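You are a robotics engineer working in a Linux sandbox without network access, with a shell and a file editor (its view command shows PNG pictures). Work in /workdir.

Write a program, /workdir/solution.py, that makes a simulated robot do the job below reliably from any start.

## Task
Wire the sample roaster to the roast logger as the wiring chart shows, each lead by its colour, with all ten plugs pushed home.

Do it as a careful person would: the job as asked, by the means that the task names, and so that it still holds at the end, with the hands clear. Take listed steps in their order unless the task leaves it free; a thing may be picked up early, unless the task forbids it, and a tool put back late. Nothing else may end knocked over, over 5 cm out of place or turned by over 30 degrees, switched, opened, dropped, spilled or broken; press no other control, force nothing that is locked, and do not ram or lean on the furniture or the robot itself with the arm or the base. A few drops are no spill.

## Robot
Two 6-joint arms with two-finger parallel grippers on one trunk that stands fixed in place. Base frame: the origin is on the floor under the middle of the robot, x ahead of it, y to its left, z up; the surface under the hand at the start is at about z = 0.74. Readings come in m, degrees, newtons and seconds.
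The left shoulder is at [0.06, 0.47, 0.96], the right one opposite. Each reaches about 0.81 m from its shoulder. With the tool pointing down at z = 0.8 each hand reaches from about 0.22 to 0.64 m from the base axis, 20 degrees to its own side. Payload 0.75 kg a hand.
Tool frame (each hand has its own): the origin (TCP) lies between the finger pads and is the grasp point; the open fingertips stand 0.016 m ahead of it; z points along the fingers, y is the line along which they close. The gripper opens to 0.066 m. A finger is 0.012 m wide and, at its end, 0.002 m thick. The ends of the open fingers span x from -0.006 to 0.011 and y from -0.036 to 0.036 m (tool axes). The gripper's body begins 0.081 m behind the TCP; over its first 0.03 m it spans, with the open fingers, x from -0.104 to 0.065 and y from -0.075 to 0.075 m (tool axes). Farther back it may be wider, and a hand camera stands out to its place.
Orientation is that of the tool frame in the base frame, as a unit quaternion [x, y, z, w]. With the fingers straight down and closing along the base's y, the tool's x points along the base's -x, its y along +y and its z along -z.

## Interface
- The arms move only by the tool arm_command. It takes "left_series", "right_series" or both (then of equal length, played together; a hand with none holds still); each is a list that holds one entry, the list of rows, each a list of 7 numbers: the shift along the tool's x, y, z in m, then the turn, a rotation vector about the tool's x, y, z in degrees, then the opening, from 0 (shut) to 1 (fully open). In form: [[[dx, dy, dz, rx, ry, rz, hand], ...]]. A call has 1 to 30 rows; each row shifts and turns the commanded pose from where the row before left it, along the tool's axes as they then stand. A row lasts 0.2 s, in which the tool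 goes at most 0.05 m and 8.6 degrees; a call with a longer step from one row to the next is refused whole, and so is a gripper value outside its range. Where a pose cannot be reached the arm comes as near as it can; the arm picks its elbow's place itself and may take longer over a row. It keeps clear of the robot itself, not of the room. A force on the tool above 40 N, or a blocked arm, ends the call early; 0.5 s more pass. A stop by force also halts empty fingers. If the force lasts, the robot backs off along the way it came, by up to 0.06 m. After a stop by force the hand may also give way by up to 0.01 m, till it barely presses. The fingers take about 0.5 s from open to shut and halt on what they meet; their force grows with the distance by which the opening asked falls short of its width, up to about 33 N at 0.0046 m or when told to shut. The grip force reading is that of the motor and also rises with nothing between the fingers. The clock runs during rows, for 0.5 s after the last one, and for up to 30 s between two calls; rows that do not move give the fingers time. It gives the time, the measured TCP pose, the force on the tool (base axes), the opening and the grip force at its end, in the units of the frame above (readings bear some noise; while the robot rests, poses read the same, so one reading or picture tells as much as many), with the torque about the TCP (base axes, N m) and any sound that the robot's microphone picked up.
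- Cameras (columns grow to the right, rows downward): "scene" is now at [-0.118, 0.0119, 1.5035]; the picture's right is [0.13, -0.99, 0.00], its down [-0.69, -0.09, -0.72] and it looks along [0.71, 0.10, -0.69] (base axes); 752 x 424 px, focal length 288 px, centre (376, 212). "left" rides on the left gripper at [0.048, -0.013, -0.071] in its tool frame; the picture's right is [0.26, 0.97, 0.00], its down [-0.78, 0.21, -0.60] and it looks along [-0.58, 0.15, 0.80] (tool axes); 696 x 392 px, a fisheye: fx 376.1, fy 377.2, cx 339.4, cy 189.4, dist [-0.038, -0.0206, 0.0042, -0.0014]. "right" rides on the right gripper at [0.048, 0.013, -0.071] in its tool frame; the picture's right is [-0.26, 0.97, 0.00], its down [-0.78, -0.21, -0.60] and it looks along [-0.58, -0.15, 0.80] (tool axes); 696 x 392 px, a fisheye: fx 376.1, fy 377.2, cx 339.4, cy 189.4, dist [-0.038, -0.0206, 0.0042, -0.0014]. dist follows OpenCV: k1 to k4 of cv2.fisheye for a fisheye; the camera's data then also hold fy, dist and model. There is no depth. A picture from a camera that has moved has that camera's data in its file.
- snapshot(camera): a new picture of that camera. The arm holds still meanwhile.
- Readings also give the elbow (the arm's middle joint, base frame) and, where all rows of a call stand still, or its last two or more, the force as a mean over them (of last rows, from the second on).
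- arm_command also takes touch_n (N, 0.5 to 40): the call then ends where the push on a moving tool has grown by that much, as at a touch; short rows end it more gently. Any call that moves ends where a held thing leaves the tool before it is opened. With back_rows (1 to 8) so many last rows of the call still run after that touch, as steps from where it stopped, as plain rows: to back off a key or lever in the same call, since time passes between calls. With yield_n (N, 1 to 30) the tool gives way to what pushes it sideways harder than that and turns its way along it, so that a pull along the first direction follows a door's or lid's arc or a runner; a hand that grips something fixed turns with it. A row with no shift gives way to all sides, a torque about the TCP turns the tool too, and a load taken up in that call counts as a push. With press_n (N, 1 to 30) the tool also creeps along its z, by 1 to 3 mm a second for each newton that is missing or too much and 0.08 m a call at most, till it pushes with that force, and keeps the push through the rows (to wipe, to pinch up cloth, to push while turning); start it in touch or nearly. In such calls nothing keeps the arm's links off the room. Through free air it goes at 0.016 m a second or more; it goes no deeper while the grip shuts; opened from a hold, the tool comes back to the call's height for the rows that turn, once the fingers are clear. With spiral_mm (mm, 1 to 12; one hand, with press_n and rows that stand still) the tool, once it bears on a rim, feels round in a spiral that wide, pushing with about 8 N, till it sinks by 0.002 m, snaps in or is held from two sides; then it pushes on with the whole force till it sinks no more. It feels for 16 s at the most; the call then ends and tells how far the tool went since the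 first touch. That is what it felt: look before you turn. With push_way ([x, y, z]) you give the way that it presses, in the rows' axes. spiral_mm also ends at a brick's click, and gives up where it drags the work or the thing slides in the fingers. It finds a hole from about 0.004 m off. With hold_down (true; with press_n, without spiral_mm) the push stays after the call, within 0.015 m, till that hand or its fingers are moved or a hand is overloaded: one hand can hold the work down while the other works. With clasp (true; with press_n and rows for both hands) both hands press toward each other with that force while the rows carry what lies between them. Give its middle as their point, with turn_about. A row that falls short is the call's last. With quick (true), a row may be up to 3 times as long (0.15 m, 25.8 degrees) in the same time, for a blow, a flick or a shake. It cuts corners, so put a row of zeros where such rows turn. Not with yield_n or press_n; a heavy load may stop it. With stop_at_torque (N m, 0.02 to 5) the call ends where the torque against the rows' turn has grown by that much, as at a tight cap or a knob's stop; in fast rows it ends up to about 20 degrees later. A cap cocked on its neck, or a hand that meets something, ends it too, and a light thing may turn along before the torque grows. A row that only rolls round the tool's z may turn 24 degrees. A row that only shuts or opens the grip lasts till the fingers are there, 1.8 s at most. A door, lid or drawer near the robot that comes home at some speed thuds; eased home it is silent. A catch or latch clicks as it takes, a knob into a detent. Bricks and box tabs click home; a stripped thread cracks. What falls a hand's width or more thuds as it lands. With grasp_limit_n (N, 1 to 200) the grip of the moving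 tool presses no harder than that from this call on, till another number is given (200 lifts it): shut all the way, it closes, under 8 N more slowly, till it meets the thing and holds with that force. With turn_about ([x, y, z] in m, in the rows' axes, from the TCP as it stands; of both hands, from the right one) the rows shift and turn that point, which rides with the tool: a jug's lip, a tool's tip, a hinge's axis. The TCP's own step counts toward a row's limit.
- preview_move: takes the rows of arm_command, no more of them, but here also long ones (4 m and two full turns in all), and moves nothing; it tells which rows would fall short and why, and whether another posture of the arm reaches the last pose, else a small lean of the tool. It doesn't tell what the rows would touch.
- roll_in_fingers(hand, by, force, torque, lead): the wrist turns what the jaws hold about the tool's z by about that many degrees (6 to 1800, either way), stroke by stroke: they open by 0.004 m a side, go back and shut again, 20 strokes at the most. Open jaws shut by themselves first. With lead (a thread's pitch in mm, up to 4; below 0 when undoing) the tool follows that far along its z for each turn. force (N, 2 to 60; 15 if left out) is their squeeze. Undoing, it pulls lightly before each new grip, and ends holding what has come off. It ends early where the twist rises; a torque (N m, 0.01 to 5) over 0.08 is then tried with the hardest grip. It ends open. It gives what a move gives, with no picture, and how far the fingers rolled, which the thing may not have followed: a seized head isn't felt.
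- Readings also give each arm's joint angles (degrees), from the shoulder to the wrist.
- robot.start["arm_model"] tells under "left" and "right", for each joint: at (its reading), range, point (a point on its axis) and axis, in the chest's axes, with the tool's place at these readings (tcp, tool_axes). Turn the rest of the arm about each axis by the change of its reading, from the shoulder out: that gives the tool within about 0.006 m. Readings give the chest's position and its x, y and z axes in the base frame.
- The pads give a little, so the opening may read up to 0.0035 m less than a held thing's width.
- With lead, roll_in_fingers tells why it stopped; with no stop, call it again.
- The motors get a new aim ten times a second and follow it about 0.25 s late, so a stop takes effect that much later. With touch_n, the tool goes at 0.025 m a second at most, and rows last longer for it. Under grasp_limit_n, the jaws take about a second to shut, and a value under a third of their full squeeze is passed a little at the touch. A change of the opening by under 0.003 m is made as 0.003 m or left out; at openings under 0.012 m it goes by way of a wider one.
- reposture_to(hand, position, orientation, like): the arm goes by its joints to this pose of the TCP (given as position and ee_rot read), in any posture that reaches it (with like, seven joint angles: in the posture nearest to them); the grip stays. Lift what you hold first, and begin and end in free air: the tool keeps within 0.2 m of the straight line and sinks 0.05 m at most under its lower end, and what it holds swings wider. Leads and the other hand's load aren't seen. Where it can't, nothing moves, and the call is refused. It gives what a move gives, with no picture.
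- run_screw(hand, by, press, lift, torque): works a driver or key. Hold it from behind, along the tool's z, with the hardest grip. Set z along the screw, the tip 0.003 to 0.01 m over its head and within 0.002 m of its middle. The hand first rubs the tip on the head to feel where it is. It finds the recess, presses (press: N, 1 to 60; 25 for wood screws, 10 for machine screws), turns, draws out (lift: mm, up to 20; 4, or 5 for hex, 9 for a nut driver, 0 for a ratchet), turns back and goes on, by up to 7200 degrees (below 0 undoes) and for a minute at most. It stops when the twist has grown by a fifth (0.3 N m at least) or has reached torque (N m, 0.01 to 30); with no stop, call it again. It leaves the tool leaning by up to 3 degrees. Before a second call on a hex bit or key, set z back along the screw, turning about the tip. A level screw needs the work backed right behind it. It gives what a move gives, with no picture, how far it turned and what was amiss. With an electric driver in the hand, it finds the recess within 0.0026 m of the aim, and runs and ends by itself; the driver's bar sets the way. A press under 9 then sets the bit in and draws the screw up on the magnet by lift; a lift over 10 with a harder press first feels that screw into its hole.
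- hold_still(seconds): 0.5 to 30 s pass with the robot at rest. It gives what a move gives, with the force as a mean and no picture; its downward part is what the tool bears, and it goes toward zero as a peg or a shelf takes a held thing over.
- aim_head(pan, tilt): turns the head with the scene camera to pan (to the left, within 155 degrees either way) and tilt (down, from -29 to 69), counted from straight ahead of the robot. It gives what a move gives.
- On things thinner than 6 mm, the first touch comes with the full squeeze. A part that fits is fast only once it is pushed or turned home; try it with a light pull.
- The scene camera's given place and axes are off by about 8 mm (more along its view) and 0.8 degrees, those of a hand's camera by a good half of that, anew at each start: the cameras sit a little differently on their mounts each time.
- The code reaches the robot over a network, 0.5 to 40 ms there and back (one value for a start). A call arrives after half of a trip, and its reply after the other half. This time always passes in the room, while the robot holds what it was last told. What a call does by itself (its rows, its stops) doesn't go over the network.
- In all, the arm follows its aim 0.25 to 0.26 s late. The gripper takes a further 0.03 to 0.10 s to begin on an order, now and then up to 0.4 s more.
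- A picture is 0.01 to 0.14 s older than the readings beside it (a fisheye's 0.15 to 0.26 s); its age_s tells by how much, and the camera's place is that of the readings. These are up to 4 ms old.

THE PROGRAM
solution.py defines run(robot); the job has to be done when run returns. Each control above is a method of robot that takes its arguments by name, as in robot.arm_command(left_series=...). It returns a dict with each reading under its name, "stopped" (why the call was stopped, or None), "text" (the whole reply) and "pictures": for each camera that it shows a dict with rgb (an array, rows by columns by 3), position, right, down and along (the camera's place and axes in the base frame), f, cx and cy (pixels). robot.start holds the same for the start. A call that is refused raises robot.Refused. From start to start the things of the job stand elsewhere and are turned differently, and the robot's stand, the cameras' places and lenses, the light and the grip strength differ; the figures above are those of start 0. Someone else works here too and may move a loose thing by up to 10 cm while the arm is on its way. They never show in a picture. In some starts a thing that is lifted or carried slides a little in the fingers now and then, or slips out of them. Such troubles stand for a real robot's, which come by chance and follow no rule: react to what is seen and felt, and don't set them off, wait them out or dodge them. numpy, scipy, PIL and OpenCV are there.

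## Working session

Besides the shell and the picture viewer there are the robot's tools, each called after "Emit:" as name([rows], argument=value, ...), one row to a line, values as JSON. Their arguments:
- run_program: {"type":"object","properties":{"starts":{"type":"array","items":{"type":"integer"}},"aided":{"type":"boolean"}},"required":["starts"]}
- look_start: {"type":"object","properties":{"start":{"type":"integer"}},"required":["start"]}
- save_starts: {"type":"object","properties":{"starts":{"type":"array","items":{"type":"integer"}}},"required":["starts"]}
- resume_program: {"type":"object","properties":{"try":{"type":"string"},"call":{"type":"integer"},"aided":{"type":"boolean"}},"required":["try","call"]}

Start 0 reads:
time: 0.0
left_position: [0.3422, 0.2404, 1.0411]
left_ee_rot: [0.001, 1.0, 0.004, -0.005]
left_wrist_force: [0.0, 0.1, 0.7]
left_wrist_torque: [0.08, 0.02, 0.0]
left_grip_width: 0.066
left_grip_force: 0.1
left_joint angles: [39.2, 1.4, 0.0, 92.0, 0.0, 87.4, 39.0]
left_elbow: [0.1119, 0.4279, 1.258]
right_position: [0.3513, -0.0286, 1.0113]
right_ee_rot: [-0.003, 1.0, -0.007, -0.005]
right_wrist_force: [1.3, 2.1, 0.7]
right_wrist_torque: [0.0, 0.0, 0.0]
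right_grip_width: 0.066
right_grip_force: 0.0
right_joint angles: [56.5, 40.0, 0.0, 38.6, 0.1, 102.4, 56.2]
right_elbow: [0.1911, -0.2709, 1.152]
chest position: [0.0, 0.0003, 0.96]
chest axes: [[1.0, 0.0, 0.0], [0.0, 1.0, 0.0], [0.0, 0.0, 1.0]]
head pan, tilt: [7.6, 43.9]
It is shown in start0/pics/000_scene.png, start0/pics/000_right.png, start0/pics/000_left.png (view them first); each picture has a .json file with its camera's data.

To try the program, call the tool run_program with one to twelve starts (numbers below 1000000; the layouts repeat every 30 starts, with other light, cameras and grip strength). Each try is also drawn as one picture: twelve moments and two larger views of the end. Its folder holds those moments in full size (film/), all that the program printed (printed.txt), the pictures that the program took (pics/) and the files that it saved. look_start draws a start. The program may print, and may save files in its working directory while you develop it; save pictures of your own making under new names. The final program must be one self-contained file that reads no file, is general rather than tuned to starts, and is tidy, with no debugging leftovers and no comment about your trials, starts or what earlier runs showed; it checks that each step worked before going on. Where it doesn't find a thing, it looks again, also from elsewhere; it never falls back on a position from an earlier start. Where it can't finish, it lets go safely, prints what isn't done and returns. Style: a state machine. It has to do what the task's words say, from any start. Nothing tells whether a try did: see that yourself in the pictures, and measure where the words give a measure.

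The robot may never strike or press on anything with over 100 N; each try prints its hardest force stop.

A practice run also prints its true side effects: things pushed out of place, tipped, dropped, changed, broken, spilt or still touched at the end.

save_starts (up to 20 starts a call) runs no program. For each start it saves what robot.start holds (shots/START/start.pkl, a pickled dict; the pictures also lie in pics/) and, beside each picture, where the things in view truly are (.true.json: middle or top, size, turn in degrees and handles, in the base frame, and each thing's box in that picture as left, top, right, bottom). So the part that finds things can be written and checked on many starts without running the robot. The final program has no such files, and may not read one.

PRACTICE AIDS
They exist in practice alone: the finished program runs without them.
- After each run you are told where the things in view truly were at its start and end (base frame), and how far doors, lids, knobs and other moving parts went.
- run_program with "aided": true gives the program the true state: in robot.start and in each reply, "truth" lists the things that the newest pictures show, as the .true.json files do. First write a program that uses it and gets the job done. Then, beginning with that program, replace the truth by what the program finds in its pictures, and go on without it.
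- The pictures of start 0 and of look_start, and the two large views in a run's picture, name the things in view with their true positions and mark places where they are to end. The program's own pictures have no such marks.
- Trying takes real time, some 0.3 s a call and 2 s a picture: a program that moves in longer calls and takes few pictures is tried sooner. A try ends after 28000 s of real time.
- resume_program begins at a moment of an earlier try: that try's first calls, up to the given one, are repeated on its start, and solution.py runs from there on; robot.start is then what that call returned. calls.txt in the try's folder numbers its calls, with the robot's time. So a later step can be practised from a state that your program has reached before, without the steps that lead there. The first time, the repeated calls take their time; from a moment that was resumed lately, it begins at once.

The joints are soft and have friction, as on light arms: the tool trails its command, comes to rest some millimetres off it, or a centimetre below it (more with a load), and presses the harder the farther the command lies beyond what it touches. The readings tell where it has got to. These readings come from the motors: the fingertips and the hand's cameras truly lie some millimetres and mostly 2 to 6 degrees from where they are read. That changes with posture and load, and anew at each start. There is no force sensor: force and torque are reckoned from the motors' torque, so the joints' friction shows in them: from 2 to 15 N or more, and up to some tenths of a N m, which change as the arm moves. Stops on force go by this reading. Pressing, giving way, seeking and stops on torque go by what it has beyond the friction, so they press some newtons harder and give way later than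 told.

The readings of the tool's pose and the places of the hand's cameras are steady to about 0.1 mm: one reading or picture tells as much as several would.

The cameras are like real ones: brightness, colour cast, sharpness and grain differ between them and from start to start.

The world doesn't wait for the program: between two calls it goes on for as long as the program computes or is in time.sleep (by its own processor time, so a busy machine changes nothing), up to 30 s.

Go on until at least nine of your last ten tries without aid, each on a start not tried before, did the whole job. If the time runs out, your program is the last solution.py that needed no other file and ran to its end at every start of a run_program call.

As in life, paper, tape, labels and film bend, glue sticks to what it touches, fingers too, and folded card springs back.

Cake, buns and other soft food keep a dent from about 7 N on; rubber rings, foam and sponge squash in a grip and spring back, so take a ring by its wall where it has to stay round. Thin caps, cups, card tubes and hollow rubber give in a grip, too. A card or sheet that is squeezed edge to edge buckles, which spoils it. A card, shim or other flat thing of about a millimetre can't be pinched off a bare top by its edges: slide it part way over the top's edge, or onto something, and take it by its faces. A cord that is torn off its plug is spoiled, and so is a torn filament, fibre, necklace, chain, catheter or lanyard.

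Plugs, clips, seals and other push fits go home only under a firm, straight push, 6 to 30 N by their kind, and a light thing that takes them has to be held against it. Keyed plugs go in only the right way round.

```bash
cd /workdir && ls -laR . | head -50 && cat start0/pics/*.json && nproc && free -g && python3 -c "import numpy, scipy, cv2, PIL; print(numpy.__version__, scipy.__version__, cv2.__version__, PIL.__version__)"; python3 --version
```

```text
.:
total 16
drwxr-xr-x  4 agent agent 4096 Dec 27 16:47 .
drwxr-xr-x 22 root  root  4096 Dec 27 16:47 ..
drwxr-xr-x  2 agent agent 4096 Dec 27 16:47 pics
drwxr-xr-x  3 agent agent 4096 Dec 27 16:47 start0

./pics:
total 8
drwxr-xr-x 2 agent agent 4096 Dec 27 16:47 .
drwxr-xr-x 4 agent agent 4096 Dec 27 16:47 ..

./start0:
total 12
drwxr-xr-x 3 agent agent 4096 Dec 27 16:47 .
drwxr-xr-x 4 agent agent 4096 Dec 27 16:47 ..
drwxr-xr-x 2 agent agent 4096 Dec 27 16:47 pics

./start0/pics:
total 1084
drwxr-xr-x 2 agent agent   4096 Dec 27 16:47 .
drwxr-xr-x 3 agent agent   4096 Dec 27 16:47 ..
-rw-r--r-- 1 agent agent    274 Jan  1  1970 000_left.json
-rw-r--r-- 1 agent agent 329425 Jan  1  1970 000_left.png
-rw-r--r-- 1 agent agent    273 Jan  1  1970 000_right.json
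-rw-r--r-- 1 agent agent 340014 Jan  1  1970 000_right.png
-rw-r--r-- 1 agent agent    196 Jan  1  1970 000_scene.json
-rw-r--r-- 1 agent agent 413359 Jan  1  1970 000_scene.png
{"position": [0.2941, 0.2266, 1.1119], "right": [-0.2537, 0.9672, 0.0128], "down": [0.7827, 0.1975, 0.5901], "along": [0.5683, 0.1598, -0.8072], "f": 376.1, "cx": 339.4, "cy": 189.4, "fy": 377.2, "dist": [-0.038, -0.0206, 0.0042, -0.0014], "model": "fisheye", "age_s": 0.22}{"position": [0.3035, -0.016, 1.083], "right": [0.2514, 0.9677, -0.0149], "down": [0.7837, -0.1945, 0.5899], "along": [0.5679, -0.16, -0.8073], "f": 376.1, "cx": 339.4, "cy": 189.4, "fy": 377.2, "dist": [-0.038, -0.0206, 0.0042, -0.0014], "model": "fisheye", "age_s": 0.21}{"position": [-0.118, 0.0119, 1.5035], "right": [0.1317, -0.9913, 0.0], "down": [-0.6868, -0.0913, -0.7211], "along": [0.7148, 0.095, -0.6928], "f": 287.6, "cx": 376.0, "cy": 212.0, "age_s": 0.03}2
               total        used        free      shared  buff/cache   available
Mem:               3           0           3           0           0           3
Swap:              0           0           0
2.3.5 1.16.1 4.12.0 12.3.0
Python 3.13.15
```

View /workdir/start0/pics/000_scene.png

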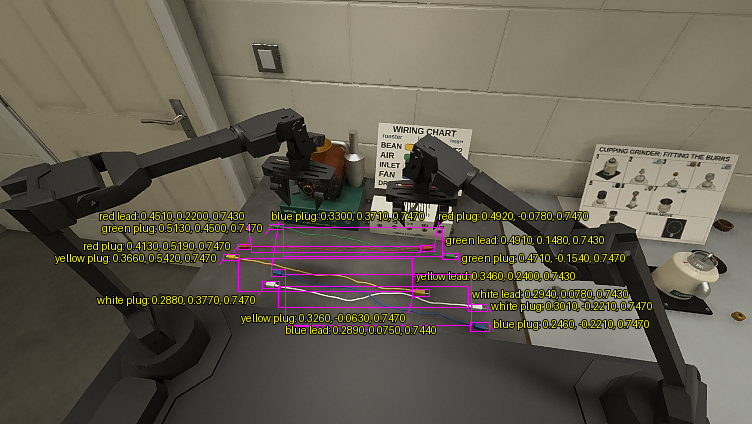

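View /workdir/start0/pics/000_right.png

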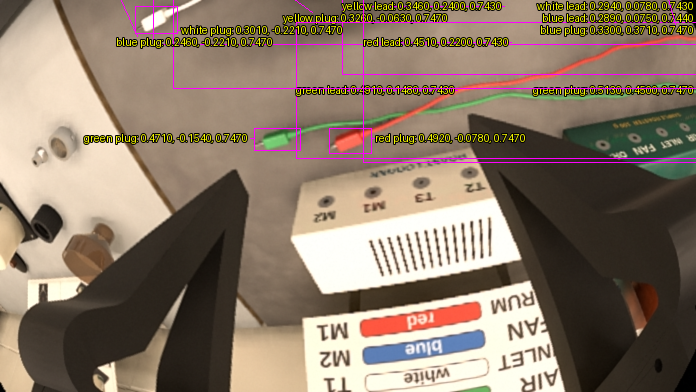

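View /workdir/start0/pics/000_left.png

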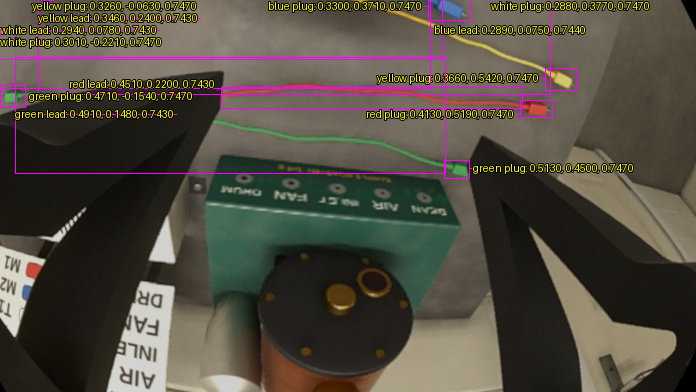

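Emit:
save_starts(starts=[0,1,2,3,4,5,6,7,8,9,10,11,12,13,14,15,16,17,18,19])

```text
shots/0: start.pkl, pics/000_scene.true.json, pics/000_right.true.json, pics/000_left.true.json
shots/1: start.pkl, pics/000_scene.true.json, pics/000_right.true.json, pics/000_left.true.json
shots/2: start.pkl, pics/000_scene.true.json, pics/000_right.true.json, pics/000_left.true.json
shots/3: start.pkl, pics/000_scene.true.json, pics/000_right.true.json, pics/000_left.true.json
shots/4: start.pkl, pics/000_scene.true.json, pics/000_right.true.json, pics/000_left.true.json
shots/5: start.pkl, pics/000_scene.true.json, pics/000_right.true.json, pics/000_left.true.json
shots/6: start.pkl, pics/000_scene.true.json, pics/000_right.true.json, pics/000_left.true.json
shots/7: start.pkl, pics/000_scene.true.json, pics/000_right.true.json, pics/000_left.true.json
shots/8: start.pkl, pics/000_scene.true.json, pics/000_right.true.json, pics/000_left.true.json
shots/9: start.pkl, pics/000_scene.true.json, pics/000_right.true.json, pics/000_left.true.json
shots/10: start.pkl, pics/000_scene.true.json, pics/000_right.true.json, pics/000_left.true.json
shots/11: start.pkl, pics/000_scene.true.json, pics/000_right.true.json, pics/000_left.true.json
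shots/12: start.pkl, pics/000_scene.true.json, pics/000_right.true.json, pics/000_left.true.json
shots/13: start.pkl, pics/000_scene.true.json, pics/000_right.true.json, pics/000_left.true.json
shots/14: start.pkl, pics/000_scene.true.json, pics/000_right.true.json, pics/000_left.true.json
shots/15: start.pkl, pics/000_scene.true.json, pics/000_right.true.json, pics/000_left.true.json
shots/16: start.pkl, pics/000_scene.true.json, pics/000_right.true.json, pics/000_left.true.json
shots/17: start.pkl, pics/000_scene.true.json, pics/000_right.true.json, pics/000_left.true.json
shots/18: start.pkl, pics/000_scene.true.json, pics/000_right.true.json, pics/000_left.true.json
shots/19: start.pkl, pics/000_scene.true.json, pics/000_right.true.json, pics/000_left.true.json
```

Emit:
look_start(start=1)

```text
time: 0.0
left_position: [0.2869, 0.0287, 1.0443]
left_ee_rot: [0.003, 1.0, 0.008, -0.004]
left_wrist_force: [0.1, 0.3, -0.5]
left_wrist_torque: [0.02, 0.01, 0.02]
left_grip_width: 0.066
left_grip_force: 0.0
left_joint angles: [62.8, 31.0, 0.0, 48.0, 0.0, 102.1, 62.5]
left_elbow: [0.1541, 0.287, 1.1869]
right_position: [0.4088, -0.2904, 1.0519]
right_ee_rot: [-0.001, 1.0, -0.003, -0.007]
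right_wrist_force: [0.7, 0.5, 0.3]
right_wrist_torque: [0.02, -0.02, 0.0]
right_grip_width: 0.066
right_grip_force: 0.0
right_joint angles: [27.2, 6.9, 0.0, 82.9, 0.1, 91.0, 27.0]
right_elbow: [0.145, -0.4269, 1.251]
chest position: [0.0001, -0.0, 0.9601]
chest axes: [[1.0, 0.0, 0.0], [0.0, 1.0, 0.0], [0.0, 0.0, 1.0]]
head pan, tilt: [6.5, 47.7]
pictures: runs/002_start1/pics/000_scene.png, runs/002_start1/pics/000_right.png, runs/002_start1/pics/000_left.png
```

Emit:
save_starts(starts=[20,21,22,23,24,25,26,27,28,29,30,31,32,33,34,35,36,37,38,39])

```text
shots/20: start.pkl, pics/000_scene.true.json, pics/000_right.true.json, pics/000_left.true.json
shots/21: start.pkl, pics/000_scene.true.json, pics/000_right.true.json, pics/000_left.true.json
shots/22: start.pkl, pics/000_scene.true.json, pics/000_right.true.json, pics/000_left.true.json
shots/23: start.pkl, pics/000_scene.true.json, pics/000_right.true.json, pics/000_left.true.json
shots/24: start.pkl, pics/000_scene.true.json, pics/000_right.true.json, pics/000_left.true.json
shots/25: start.pkl, pics/000_scene.true.json, pics/000_right.true.json, pics/000_left.true.json
shots/26: start.pkl, pics/000_scene.true.json, pics/000_right.true.json, pics/000_left.true.json
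shots/27: start.pkl, pics/000_scene.true.json, pics/000_right.true.json, pics/000_left.true.json
shots/28: start.pkl, pics/000_scene.true.json, pics/000_right.true.json, pics/000_left.true.json
shots/29: start.pkl, pics/000_scene.true.json, pics/000_right.true.json, pics/000_left.true.json
shots/30: start.pkl, pics/000_scene.true.json, pics/000_right.true.json, pics/000_left.true.json
shots/31: start.pkl, pics/000_scene.true.json, pics/000_right.true.json, pics/000_left.true.json
shots/32: start.pkl, pics/000_scene.true.json, pics/000_right.true.json, pics/000_left.true.json
shots/33: start.pkl, pics/000_scene.true.json, pics/000_right.true.json, pics/000_left.true.json
shots/34: start.pkl, pics/000_scene.true.json, pics/000_right.true.json, pics/000_left.true.json
shots/35: start.pkl, pics/000_scene.true.json, pics/000_right.true.json, pics/000_left.true.json
shots/36: start.pkl, pics/000_scene.true.json, pics/000_right.true.json, pics/000_left.true.json
shots/37: start.pkl, pics/000_scene.true.json, pics/000_right.true.json, pics/000_left.true.json
shots/38: start.pkl, pics/000_scene.true.json, pics/000_right.true.json, pics/000_left.true.json
shots/39: start.pkl, pics/000_scene.true.json, pics/000_right.true.json, pics/000_left.true.json
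```

```bash
cd /workdir && ls shots/0 shots/0/pics && cat shots/0/pics/000_scene.true.json && echo && cat shots/0/pics/000_right.true.json && python3 -c "
import pickle
d=pickle.load(open('shots/0/start.pkl','rb'))
for k,v in d.items():
    if k=='pictures':
        for c,p in v.items():
            print(c,{a:(b if a!='rgb' else b.shape) for a,b in p.items()})
    else: print(k,':',v)
"
```

```text
shots/0:
pics
start.pkl

shots/0/pics:
000_left.json
000_left.png
000_left.true.json
000_right.json
000_right.png
000_right.true.json
000_scene.json
000_scene.png
000_scene.true.json
{"time_s": 0.0, "things": [{"name": "yellow lead", "centre": [0.346, 0.24, 0.743], "corners": [[0.327, -0.039, 0.747], [0.327, -0.039, 0.747], [0.365, 0.518, 0.747], [0.365, 0.518, 0.747]], "top_z": 0.747, "box": [238, 258, 412, 291]}, {"name": "yellow plug", "centre": [0.366, 0.542, 0.747], "size": [0.014, 0.014, 0.052], "yaw": -4.0, "tilt": 90, "foot_top_z": [0.74, 0.754], "box": [223, 254, 239, 260]}, {"name": "yellow plug", "centre": [0.326, -0.063, 0.747], "size": [0.014, 0.014, 0.052], "yaw": -4.0, "tilt": 90, "foot_top_z": [0.74, 0.754], "box": [412, 289, 429, 296]}, {"name": "green lead", "centre": [0.491, 0.148, 0.743], "corners": [[0.47, -0.13, 0.747], [0.47, -0.13, 0.747], [0.512, 0.426, 0.747], [0.512, 0.426, 0.747]], "top_z": 0.747, "box": [283, 227, 442, 256]}, {"name": "green plug", "centre": [0.513, 0.45, 0.747], "size": [0.014, 0.014, 0.052], "yaw": -4.0, "tilt": 90, "foot_top_z": [0.74, 0.754], "box": [269, 224, 283, 229]}, {"name": "green plug", "centre": [0.471, -0.154, 0.747], "size": [0.014, 0.014, 0.052], "yaw": 1.0, "tilt": 90, "foot_top_z": [0.74, 0.754], "box": [442, 253, 458, 259]}, {"name": "white lead", "centre": [0.294, 0.078, 0.743], "corners": [[0.287, 0.353, 0.747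], [0.302, -0.197, 0.747], [0.302, -0.197, 0.747], [0.287, 0.353, 0.747]], "top_z": 0.747, "box": [278, 286, 468, 307]}, {"name": "white plug", "centre": [0.288, 0.377, 0.747], "size": [0.014, 0.014, 0.052], "yaw": -3.0, "tilt": 90, "foot_top_z": [0.74, 0.754], "box": [262, 281, 279, 288]}, {"name": "white plug", "centre": [0.301, -0.221, 0.747], "size": [0.014, 0.014, 0.052], "yaw": -1.0, "tilt": 90, "foot_top_z": [0.74, 0.754], "box": [468, 304, 487, 311]}, {"name": "blue lead", "centre": [0.289, 0.075, 0.744], "corners": [[0.248, -0.199, 0.747], [0.248, -0.199, 0.747], [0.327, 0.35, 0.747], [0.327, 0.35, 0.747]], "top_z": 0.747, "box": [285, 274, 471, 325]}, {"name": "blue plug", "centre": [0.33, 0.371, 0.747], "size": [0.014, 0.014, 0.048], "yaw": -8.0, "tilt": 90, "foot_top_z": [0.74, 0.754], "box": [271, 269, 285, 276]}, {"name": "blue plug", "centre": [0.246, -0.221, 0.747], "size": [0.014, 0.014, 0.048], "yaw": -7.0, "tilt": 90, "foot_top_z": [0.74, 0.754], "box": [470, 322, 489, 331]}, {"name": "red lead", "centre": [0.451, 0.22, 0.743], "corners": [[0.415, 0.497, 0.747], [0.488, -0.057, 0.747], [0.488, -0.057, 0.747], [0.415, 0.497, 0.747]], "top_z": 0.747, "box": [251, 246, 420, 252]}, {"name": "red plug", "centre": [0.413, 0.519, 0.747], "size": [0.014, 0.014, 0.048], "yaw": 7.0, "tilt": 90, "foot_top_z": [0.74, 0.754], "box": [237, 244, 251, 249]}, {"name": "red plug", "centre": [0.492, -0.078, 0.747], "size": [0.014, 0.014, 0.048], "yaw": 11.0, "tilt": 89, "foot_top_z": [0.74, 0.754], "box": [420, 245, 434, 251]}]}
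{"time_s": 0.0, "things": [{"name": "yellow lead", "centre": [0.346, 0.24, 0.743], "corners": [[0.327, -0.039, 0.747], [0.327, -0.039, 0.747], [0.365, 0.518, 0.747], [0.365, 0.518, 0.747]], "top_z": 0.747, "box": [342, -132, 720, 74]}, {"name": "yellow plug", "centre": [0.366, 0.542, 0.747], "size": [0.014, 0.014, 0.052], "yaw": -4.0, "tilt": 90, "foot_top_z": [0.74, 0.754]}, {"name": "yellow plug", "centre": [0.326, -0.063, 0.747], "size": [0.014, 0.014, 0.052], "yaw": -4.0, "tilt": 90, "foot_top_z": [0.74, 0.754], "box": [283, -31, 342, -9]}, {"name": "green lead", "centre": [0.491, 0.148, 0.743], "corners": [[0.47, -0.13, 0.747], [0.47, -0.13, 0.747], [0.512, 0.426, 0.747], [0.512, 0.426, 0.747]], "top_z": 0.747, "box": [296, 22, 710, 158]}, {"name": "green plug", "centre": [0.513, 0.45, 0.747], "size": [0.014, 0.014, 0.052], "yaw": -4.0, "tilt": 90, "foot_top_z": [0.74, 0.754], "box": [698, 79, 719, 103]}, {"name": "green plug", "centre": [0.471, -0.154, 0.747], "size": [0.014, 0.014, 0.052], "yaw": 1.0, "tilt": 90, "foot_top_z": [0.74, 0.754], "box": [254, 128, 300, 150]}, {"name": "white lead", "centre": [0.294, 0.078, 0.743], "corners": [[0.287, 0.353, 0.747], [0.302, -0.197, 0.747], [0.302, -0.197, 0.747], [0.287, 0.353, 0.747]], "top_z": 0.747, "box": [173, -171, 723, 88]}, {"name": "white plug", "centre": [0.288, 0.377, 0.747], "size": [0.014, 0.014, 0.052], "yaw": -3.0, "tilt": 90, "foot_top_z": [0.74, 0.754]}, {"name": "white plug", "centre": [0.301, -0.221, 0.747], "size": [0.014, 0.014, 0.052], "yaw": -1.0, "tilt": 90, "foot_top_z": [0.74, 0.754], "box": [135, 6, 177, 33]}, {"name": "blue lead", "centre": [0.289, 0.075, 0.744], "corners": [[0.248, -0.199, 0.747], [0.248, -0.199, 0.747], [0.327, 0.35, 0.747], [0.327, 0.35, 0.747]], "top_z": 0.747, "box": [153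, -128, 703, 44]}, {"name": "blue plug", "centre": [0.33, 0.371, 0.747], "size": [0.014, 0.014, 0.048], "yaw": -8.0, "tilt": 90, "foot_top_z": [0.74, 0.754], "box": [662, -56, 688, -23]}, {"name": "blue plug", "centre": [0.246, -0.221, 0.747], "size": [0.014, 0.014, 0.048], "yaw": -7.0, "tilt": 90, "foot_top_z": [0.74, 0.754], "box": [116, -40, 158, -11]}, {"name": "red lead", "centre": [0.451, 0.22, 0.743], "corners": [[0.415, 0.497, 0.747], [0.488, -0.057, 0.747], [0.488, -0.057, 0.747], [0.415, 0.497, 0.747]], "top_z": 0.747, "box": [363, -81, 732, 162]}, {"name": "red plug", "centre": [0.413, 0.519, 0.747], "size": [0.014, 0.014, 0.048], "yaw": 7.0, "tilt": 90, "foot_top_z": [0.74, 0.754]}, {"name": "red plug", "centre": [0.492, -0.078, 0.747], "size": [0.014, 0.014, 0.048], "yaw": 11.0, "tilt": 89, "foot_top_z": [0.74, 0.754], "box": [329, 128, 371, 153]}]}stopped : None
text : time: 0.0
left_position: [0.3422, 0.2404, 1.0411]
left_ee_rot: [0.001, 1.0, 0.004, -0.005]
left_wrist_force: [0.0, 0.1, 0.7]
left_wrist_torque: [0.08, 0.02, 0.0]
left_grip_width: 0.066
left_grip_force: 0.1
left_joint angles: [39.2, 1.4, 0.0, 92.0, 0.0, 87.4, 39.0]
left_elbow: [0.1119, 0.4279, 1.258]
right_position: [0.3513, -0.0286, 1.0113]
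right_ee_rot: [-0.003, 1.0, -0.007, -0.005]
right_wrist_force: [1.3, 2.1, 0.7]
right_wrist_torque: [0.0, 0.0, 0.0]
right_grip_width: 0.066
right_grip_force: 0.0
right_joint angles: [56.5, 40.0, 0.0, 38.6, 0.1, 102.4, 56.2]
right_elbow: [0.1911, -0.2709, 1.152]
chest position: [0.0, 0.0003, 0.96]
chest axes: [[1.0, 0.0, 0.0], [0.0, 1.0, 0.0], [0.0, 0.0, 1.0]]
head pan, tilt: [7.6, 43.9]
time : 0.0
left_position : [0.3422, 0.2404, 1.0411]
left_ee_rot : [0.001, 1.0, 0.004, -0.005]
left_wrist_force : [0.0, 0.1, 0.7]
left_wrist_torque : [0.08, 0.02, 0.0]
left_grip_width : 0.066
left_grip_force : 0.1
left_joint angles : [39.2, 1.4, 0.0, 92.0, 0.0, 87.4, 39.0]
left_elbow : [0.1119, 0.4279, 1.258]
right_position : [0.3513, -0.0286, 1.0113]
right_ee_rot : [-0.003, 1.0, -0.007, -0.005]
right_wrist_force : [1.3, 2.1, 0.7]
right_wrist_torque : [0.0, 0.0, 0.0]
right_grip_width : 0.066
right_grip_force : 0.0
right_joint angles : [56.5, 40.0, 0.0, 38.6, 0.1, 102.4, 56.2]
right_elbow : [0.1911, -0.2709, 1.152]
chest position : [0.0, 0.0003, 0.96]
chest axes : [[1.0, 0.0, 0.0], [0.0, 1.0, 0.0], [0.0, 0.0, 1.0]]
head pan, tilt : [7.6, 43.9]
scene {'position': array([-0.118 ,  0.0119,  1.5035]), 'right': array([ 0.1317, -0.9913,  0.    ]), 'down': array([-0.6868, -0.0913, -0.7211]), 'along': array([ 0.7148,  0.095 , -0.6928]), 'f': 287.6, 'cx': 376.0, 'cy': 212.0, 'age_s': 0.03, 'rgb': (424, 752, 3)}
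right {'position': array([ 0.3035, -0.016 ,  1.083 ]), 'right': array([ 0.2514,  0.9677, -0.0149]), 'down': array([ 0.7837, -0.1945,  0.5899]), 'along': array([ 0.5679, -0.16  , -0.8073]), 'f': 376.1, 'cx': 339.4, 'cy': 189.4, 'fy': 377.2, 'dist': array([-0.038 , -0.0206,  0.0042, -0.0014]), 'model': 'fisheye', 'age_s': 0.21, 'rgb': (392, 696, 3)}
left {'position': array([0.2941, 0.2266, 1.1119]), 'right': array([-0.2537,  0.9672,  0.0128]), 'down': array([0.7827, 0.1975, 0.5901]), 'along': array([ 0.5683,  0.1598, -0.8072]), 'f': 376.1, 'cx': 339.4, 'cy': 189.4, 'fy': 377.2, 'dist': array([-0.038 , -0.0206,  0.0042, -0.0014]), 'model': 'fisheye', 'age_s': 0.22, 'rgb': (392, 696, 3)}
arm_model : {'left': {'at': [39.17, 1.43, 0.01, 91.95, -0.01, 87.42, 39.01], 'range': [[-175.0, 175.0], [-104.0, 70.0], [0.0, 0.0], [2.0, 178.0], [-175.0, 175.0], [-105.0, 126.0], [-175.0, 175.0]], 'point': [[0.06, 0.47, -0.048], [0.06, 0.47, 0.0], [0.06, 0.47, 0.0], [0.1119, 0.4277, 0.2984], [0.2667, 0.3016, 0.2866], [0.3441, 0.2385, 0.2807], [0.343, 0.2395, 0.176]], 'axis': [[0.0, 0.0, -1.0], [0.6316, 0.7753, 0.0], [0.0, 0.0, 0.0], [0.6316, 0.7753, 0.0], [-0.774, 0.6305, 0.059], [0.6316, 0.7753, 0.0001], [0.0108, -0.0089, 0.9999]], 'slides': [False, False, False, False, False, False, False], 'tcp': [0.3421, 0.2403, 0.081], 'tool_axes': [[-0.9999, 0.0018, 0.01], [0.0019, 1.0, 0.0089], [-0.01, 0.0089, -0.9999]]}, 'right': {'at': [56.53, 39.99, 0.0, 38.61, 0.13, 102.41, 56.23], 'range': [[-175.0, 175.0], [-104.0, 70.0], [0.0, 0.0], [2.0, 178.0], [-175.0, 175.0], [-105.0, 126.0], [-175.0, 175.0]], 'point': [[0.06, -0.47, -0.0481], [0.06, -0.47, 0.0], [0.06, -0.47, 0.0], [0.1915, -0.2711, 0.1916], [0.2996, -0.1076, 0.2311], [0.3536, -0.0258, 0.2509], [0.3524, -0.0272, 0.1461]], 'axis': [[0.0, 0.0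, 1.0], [-0.8342, 0.5514, 0.0], [0.0, 0.0, 0.0], [-0.8342, 0.5514, 0.0], [0.5406, 0.8178, 0.1976], [-0.8345, 0.5511, 0.0022], [-0.0116, -0.0135, -0.9998]], 'slides': [False, False, False, False, False, False, False], 'tcp': [0.3514, -0.0285, 0.0512], 'tool_axes': [[-0.9999, -0.0049, 0.0108], [-0.005, 0.9999, -0.0134], [-0.0108, -0.0135, -0.9999]]}}
```

View /workdir/runs/002_start1/pics/000_scene.png

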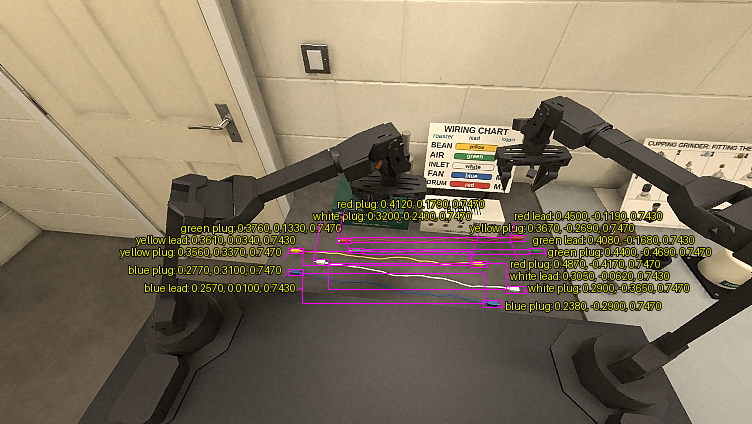

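```bash
cd /workdir && mkdir -p tmp && cat > tmp/mont.py <<'E'
import cv2, numpy as np, sys
def mont(ims, cols):
    h=max(i.shape[0] for i in ims); w=max(i.shape[1] for i in ims)
    rows=(len(ims)+cols-1)//cols
    M=np.zeros((rows*h,cols*w,3),np.uint8)
    for k,i in enumerate(ims):
        M[(k//cols)*h:(k//cols)*h+i.shape[0],(k%cols)*w:(k%cols)*w+i.shape[1]]=i
    return M
if __name__=='__main__':
    for b in range(2):
        ims=[]
        for s in range(b*15,b*15+15):
            im=cv2.imread(f'shots/{s}/pics/000_scene.png')[90:370,160:620].copy()
            cv2.putText(im,str(s),(5,20),0,0.7,(0,0,255),2)
            ims.append(im)
        cv2.imwrite(f'tmp/m{b}.png',mont(ims,3))
E
python3 tmp/mont.py; python3 - <<'E'
import json
for s in range(30):
    t=json.load(open(f'/workdir/shots/{s}/pics/000_scene.true.json'))['things']
    names=set(x['name'] for x in t)
    pl=[(x['name'][:1],x['centre'][:2],x['size'][2],x['yaw']) for x in t if 'plug' in x['name']]
    print(s,[n for n in names if 'plug' not in n and 'lead' not in n],' '.join(f"{n}({c[0]:.2f},{c[1]:.2f},{int(l*1000)},{y:.0f})" for n,c,l,y in pl), t[1]['centre'][2])
E
```

```text
0 [] y(0.37,0.54,52,-4) y(0.33,-0.06,52,-4) g(0.51,0.45,52,-4) g(0.47,-0.15,52,1) w(0.29,0.38,52,-3) w(0.30,-0.22,52,-1) b(0.33,0.37,48,-8) b(0.25,-0.22,48,-7) r(0.41,0.52,48,7) r(0.49,-0.08,48,11) 0.747
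1 [] y(0.36,0.34,52,1) y(0.37,-0.27,52,1) g(0.38,0.13,52,6) g(0.44,-0.47,52,6) w(0.32,0.24,52,-3) w(0.29,-0.36,52,-3) b(0.28,0.31,48,-4) b(0.24,-0.29,48,-4) r(0.41,0.18,48,7) r(0.49,-0.42,48,7) 0.747
2 [] y(0.30,0.28,52,-6) y(0.24,-0.32,52,-6) g(0.50,0.35,52,1) g(0.51,-0.26,52,1) w(0.38,0.43,52,9) w(0.48,-0.16,52,6) b(0.23,0.37,48,1) b(0.23,-0.23,48,-4) r(0.42,0.35,48,29) r(0.46,-0.23,48,15) 0.747
3 [] y(0.33,0.29,52,13) y(0.47,-0.29,52,3) g(0.44,0.41,52,5) g(0.52,-0.20,52,12) w(0.48,0.30,52,-7) w(0.40,-0.30,52,-7) b(0.29,0.38,48,-5) b(0.24,-0.22,48,-5) r(0.39,0.30,48,13) r(0.53,-0.28,48,17) 0.747
4 [] y(0.34,0.46,52,3) y(0.37,-0.14,52,3) g(0.44,0.30,52,-7) g(0.36,-0.30,52,-7) w(0.31,0.27,52,9) w(0.29,-0.34,52,-5) b(0.24,0.42,48,2) b(0.26,-0.18,48,2) r(0.50,0.34,48,-2) r(0.48,-0.26,48,-2) 0.747
5 [] y(0.32,0.26,52,4) y(0.36,-0.34,52,4) g(0.42,0.23,52,4) g(0.46,-0.37,52,4) w(0.38,0.26,52,3) w(0.40,-0.34,52,3) b(0.26,0.41,48,7) b(0.33,-0.19,48,7) r(0.48,0.41,48,0) r(0.49,-0.19,48,0) 0.747
6 [] y(0.32,0.43,52,-1) y(0.30,-0.16,52,-25) g(0.52,0.40,52,-6) g(0.46,-0.20,52,-2) w(0.34,0.23,52,11) w(0.33,-0.38,52,-2) b(0.23,0.23,48,3) b(0.26,-0.37,48,3) r(0.47,0.24,48,-2) r(0.51,-0.36,48,3) 0.747
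7 [] y(0.29,0.21,52,-6) y(0.24,-0.37,52,17) g(0.48,0.37,52,3) g(0.51,-0.23,52,3) w(0.36,0.38,52,0) w(0.35,-0.23,52,0) b(0.24,0.26,48,6) b(0.29,-0.33,48,-4) r(0.53,0.39,48,-7) r(0.47,-0.21,48,-1) 0.747
8 [] y(0.30,0.30,52,-7) y(0.32,-0.29,52,-7) g(0.48,0.42,52,-5) g(0.47,-0.18,52,-9) w(0.51,0.24,52,-15) w(0.42,-0.36,52,-3) b(0.40,0.46,48,-10) b(0.27,-0.13,48,-11) r(0.42,0.27,48,3) r(0.46,-0.33,48,2) 0.747
9 [] y(0.37,0.46,52,6) y(0.43,-0.14,52,6) g(0.44,0.23,52,13) g(0.50,-0.37,52,5) w(0.28,0.28,52,2) w(0.30,-0.33,52,2) b(0.37,0.26,48,4) b(0.41,-0.34,48,4) r(0.50,0.35,48,-8) r(0.38,-0.24,48,-11) 0.747
10 [] y(0.32,0.37,52,-6) y(0.26,-0.23,52,-14) g(0.42,0.32,52,23) g(0.34,-0.26,52,-9) w(0.50,0.31,52,-7) w(0.42,-0.29,52,-7) b(0.24,0.44,48,2) b(0.26,-0.17,48,0) r(0.38,0.40,48,3) r(0.41,-0.20,48,-2) 0.747
11 [] y(0.44,0.34,52,3) y(0.40,-0.26,52,-8) g(0.49,0.43,52,-4) g(0.46,-0.18,52,-4) w(0.32,0.44,52,-2) w(0.31,-0.17,52,-2) b(0.35,0.51,48,-1) b(0.33,-0.09,48,-2) r(0.42,0.52,48,-1) r(0.38,-0.07,48,-15) 0.747
12 [] y(0.23,0.24,52,17) y(0.36,-0.35,52,11) g(0.51,0.29,52,-2) g(0.48,-0.31,52,-1) w(0.42,0.41,52,0) w(0.42,-0.19,52,0) b(0.24,0.32,48,7) b(0.28,-0.28,48,4) r(0.47,0.21,48,2) r(0.50,-0.39,48,1) 0.747
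13 [] y(0.28,0.25,52,4) y(0.32,-0.35,52,4) g(0.55,0.43,52,-9) g(0.45,-0.17,52,-12) w(0.46,0.23,52,1) w(0.46,-0.38,52,1) b(0.33,0.36,48,-4) b(0.27,-0.20,48,30) r(0.33,0.26,48,7) r(0.41,-0.33,48,7) 0.747
14 [] y(0.37,0.35,52,-1) y(0.45,-0.25,52,7) g(0.46,0.42,52,27) g(0.47,-0.15,52,22) w(0.41,0.52,52,5) w(0.47,-0.08,52,6) b(0.32,0.53,48,5) b(0.37,-0.07,48,5) r(0.39,0.41,48,7) r(0.34,-0.19,48,-8) 0.747
15 [] y(0.44,0.40,52,-6) y(0.33,-0.19,52,-11) g(0.54,0.35,52,-11) g(0.48,-0.26,52,-4) w(0.48,0.26,52,0) w(0.48,-0.34,52,7) b(0.30,0.40,48,-6) b(0.24,-0.20,48,-6) r(0.40,0.26,48,-1) r(0.36,-0.34,48,-4) 0.747
16 [] y(0.39,0.42,52,-2) y(0.37,-0.19,52,-2) g(0.45,0.24,52,4) g(0.49,-0.37,52,4) w(0.46,0.45,52,3) w(0.49,-0.15,52,3) b(0.24,0.28,48,2) b(0.26,-0.32,48,2) r(0.38,0.26,48,-6) r(0.31,-0.34,48,-6) 0.747
17 [] y(0.31,0.27,52,0) y(0.30,-0.33,52,-1) g(0.50,0.23,52,3) g(0.53,-0.38,52,3) w(0.35,0.25,52,8) w(0.45,-0.34,52,8) b(0.35,0.39,48,-7) b(0.25,-0.20,48,-10) r(0.38,0.31,48,1) r(0.41,-0.28,48,2) 0.747
18 [] y(0.31,0.38,52,0) y(0.32,-0.22,52,0) g(0.53,0.24,52,-3) g(0.54,-0.36,52,12) w(0.51,0.33,52,-8) w(0.43,-0.28,52,-7) b(0.25,0.26,48,0) b(0.25,-0.34,48,0) r(0.39,0.20,48,1) r(0.39,-0.40,48,1) 0.747
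19 [] y(0.32,0.31,52,-1) y(0.30,-0.29,52,-1) g(0.43,0.41,52,6) g(0.49,-0.19,52,6) w(0.36,0.20,52,12) w(0.48,-0.39,52,19) b(0.26,0.33,48,-2) b(0.24,-0.27,48,-2) r(0.42,0.28,48,5) r(0.48,-0.32,48,7) 0.747
20 [] y(0.32,0.28,52,-2) y(0.30,-0.33,52,-2) g(0.48,0.25,52,-7) g(0.41,-0.35,52,-7) w(0.35,0.32,52,0) w(0.36,-0.29,52,0) b(0.25,0.29,48,1) b(0.27,-0.31,48,1) r(0.47,0.41,48,-8) r(0.39,-0.18,48,-8) 0.747
21 [] y(0.29,0.22,52,7) y(0.36,-0.38,52,7) g(0.50,0.27,52,3) g(0.54,-0.33,52,5) w(0.48,0.40,52,-3) w(0.37,-0.19,52,-11) b(0.25,0.28,48,1) b(0.26,-0.32,48,1) r(0.42,0.42,48,-3) r(0.50,-0.16,48,7) 0.747
22 [] y(0.40,0.52,52,3) y(0.42,-0.08,52,1) g(0.53,0.47,52,-3) g(0.50,-0.13,52,-3) w(0.37,0.35,52,-2) w(0.35,-0.25,52,-2) b(0.23,0.42,48,5) b(0.29,-0.18,48,5) r(0.43,0.42,48,18) r(0.39,-0.16,48,3) 0.747
23 [] y(0.41,0.56,52,-19) y(0.38,-0.03,52,-10) g(0.49,0.32,52,-9) g(0.39,-0.27,52,-9) w(0.35,0.53,52,3) w(0.45,-0.06,52,9) b(0.30,0.51,48,-3) b(0.27,-0.09,48,-3) r(0.44,0.37,48,-11) r(0.30,-0.20,48,-12) 0.747
24 [] y(0.42,0.16,52,24) y(0.42,-0.43,52,-7) g(0.46,0.35,52,4) g(0.51,-0.25,52,4) w(0.36,0.27,52,-3) w(0.48,-0.32,52,-2) b(0.28,0.26,48,1) b(0.29,-0.34,48,1) r(0.42,0.25,48,12) r(0.39,-0.34,48,-2) 0.747
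25 [] y(0.31,0.17,52,15) y(0.27,-0.42,52,7) g(0.45,0.31,52,2) g(0.46,-0.30,52,2) w(0.47,0.21,52,-1) w(0.50,-0.39,52,8) b(0.27,0.20,48,2) b(0.32,-0.40,48,4) r(0.41,0.17,48,15) r(0.55,-0.42,48,16) 0.747
26 [] y(0.36,0.45,52,6) y(0.42,-0.15,52,6) g(0.50,0.26,52,2) g(0.41,-0.34,52,-9) w(0.44,0.35,52,2) w(0.51,-0.24,52,5) b(0.29,0.28,48,5) b(0.35,-0.32,48,5) r(0.45,0.42,48,1) r(0.48,-0.17,48,-8) 0.747
27 [] y(0.30,0.26,52,11) y(0.41,-0.34,52,10) g(0.45,0.40,52,1) g(0.42,-0.20,52,-7) w(0.23,0.28,52,10) w(0.34,-0.32,52,10) b(0.33,0.34,48,-5) b(0.28,-0.26,48,-3) r(0.46,0.23,48,-8) r(0.46,-0.37,48,-1) 0.747
28 [] y(0.34,0.35,52,-2) y(0.32,-0.26,52,-2) g(0.51,0.41,52,-1) g(0.50,-0.19,52,-1) w(0.47,0.38,52,-4) w(0.43,-0.23,52,-4) b(0.34,0.45,48,-7) b(0.27,-0.15,48,-7) r(0.50,0.50,48,-10) r(0.38,-0.09,48,-11) 0.747
29 [] y(0.36,0.36,52,11) y(0.47,-0.24,52,11) g(0.49,0.14,52,1) g(0.51,-0.46,52,1) w(0.29,0.18,52,2) w(0.35,-0.42,52,7) b(0.27,0.29,48,1) b(0.30,-0.31,48,11) r(0.33,0.24,48,14) r(0.47,-0.35,48,14) 0.747
```

View /workdir/tmp/m0.png

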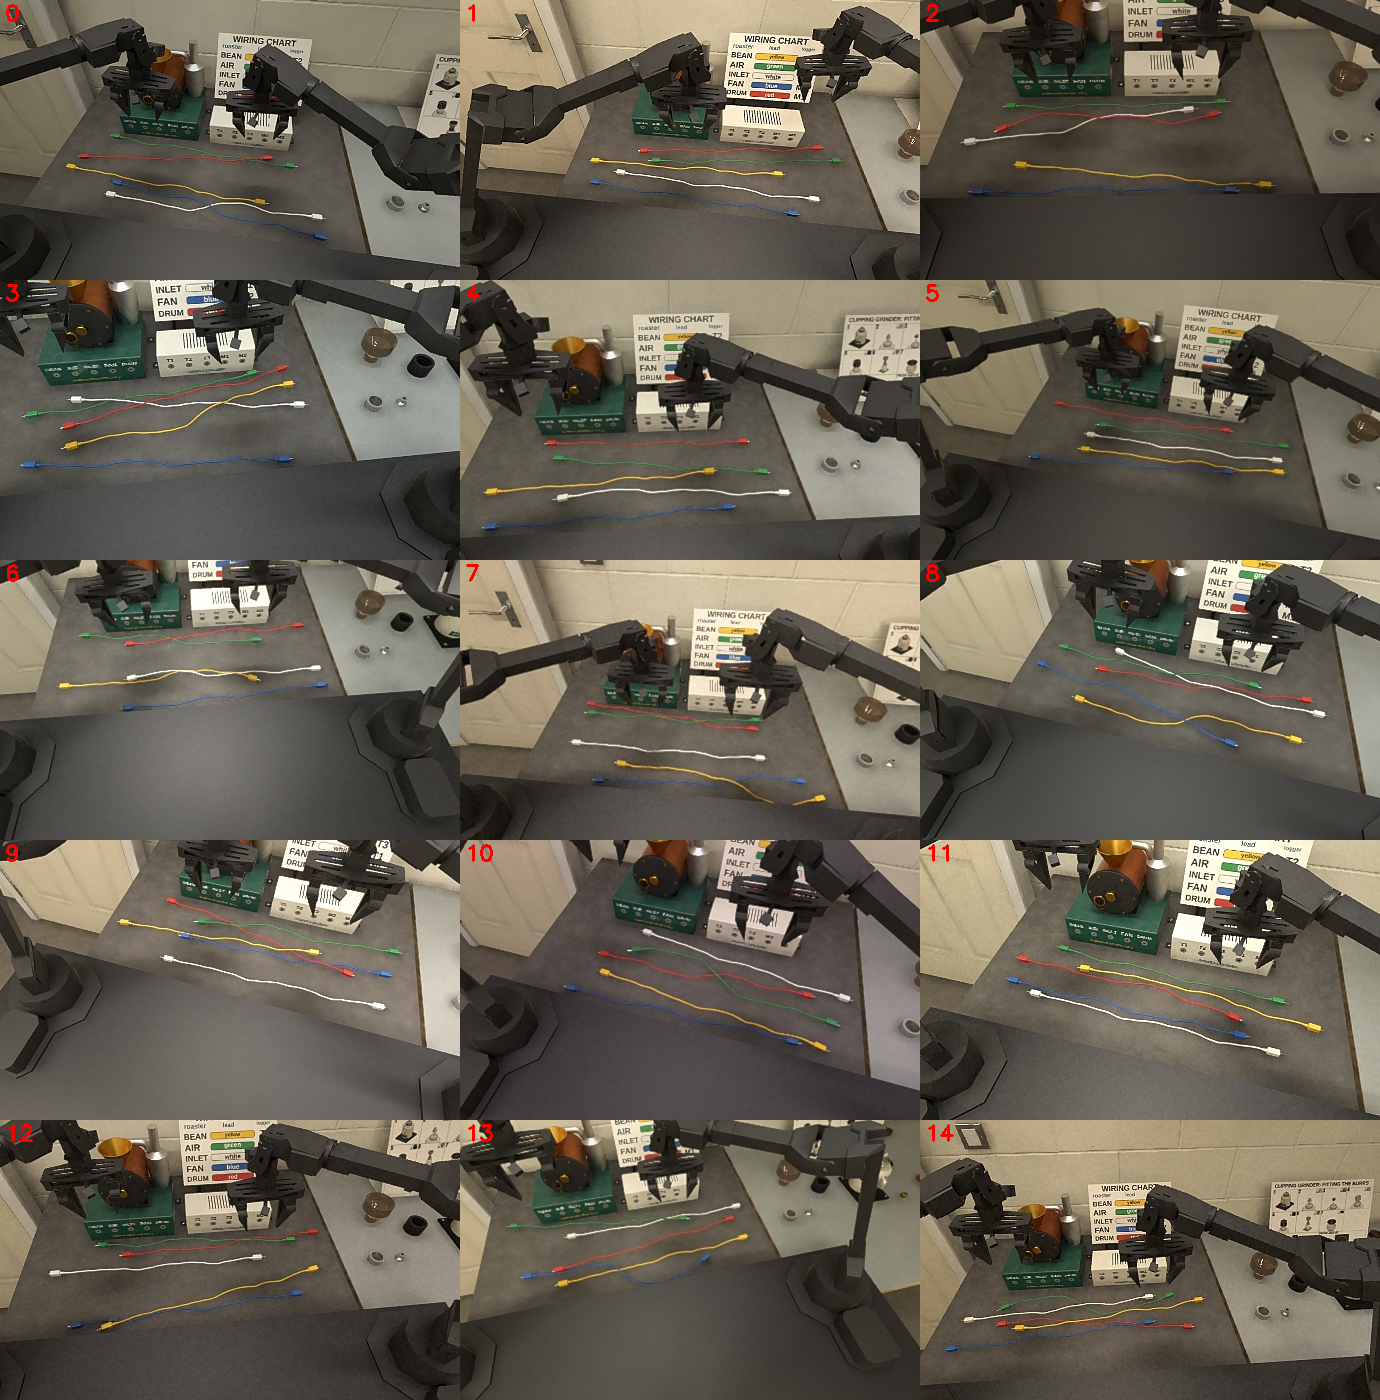

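```bash
cd /workdir && python3 - <<'E'
import sys; sys.path.insert(0,'tmp')
from mont import *
for cam in ['right','left']:
  for b in range(3):
    ims=[]
    for s in range(b*10,b*10+10):
        im=cv2.imread(f'shots/{s}/pics/000_{cam}.png')[::-1,::-1].copy()
        cv2.putText(im,str(s),(5,20),0,0.7,(0,0,255),2)
        ims.append(im)
    cv2.imwrite(f'tmp/{cam}{b}.png',mont(ims,2))
E
```

```text
(no output)
```

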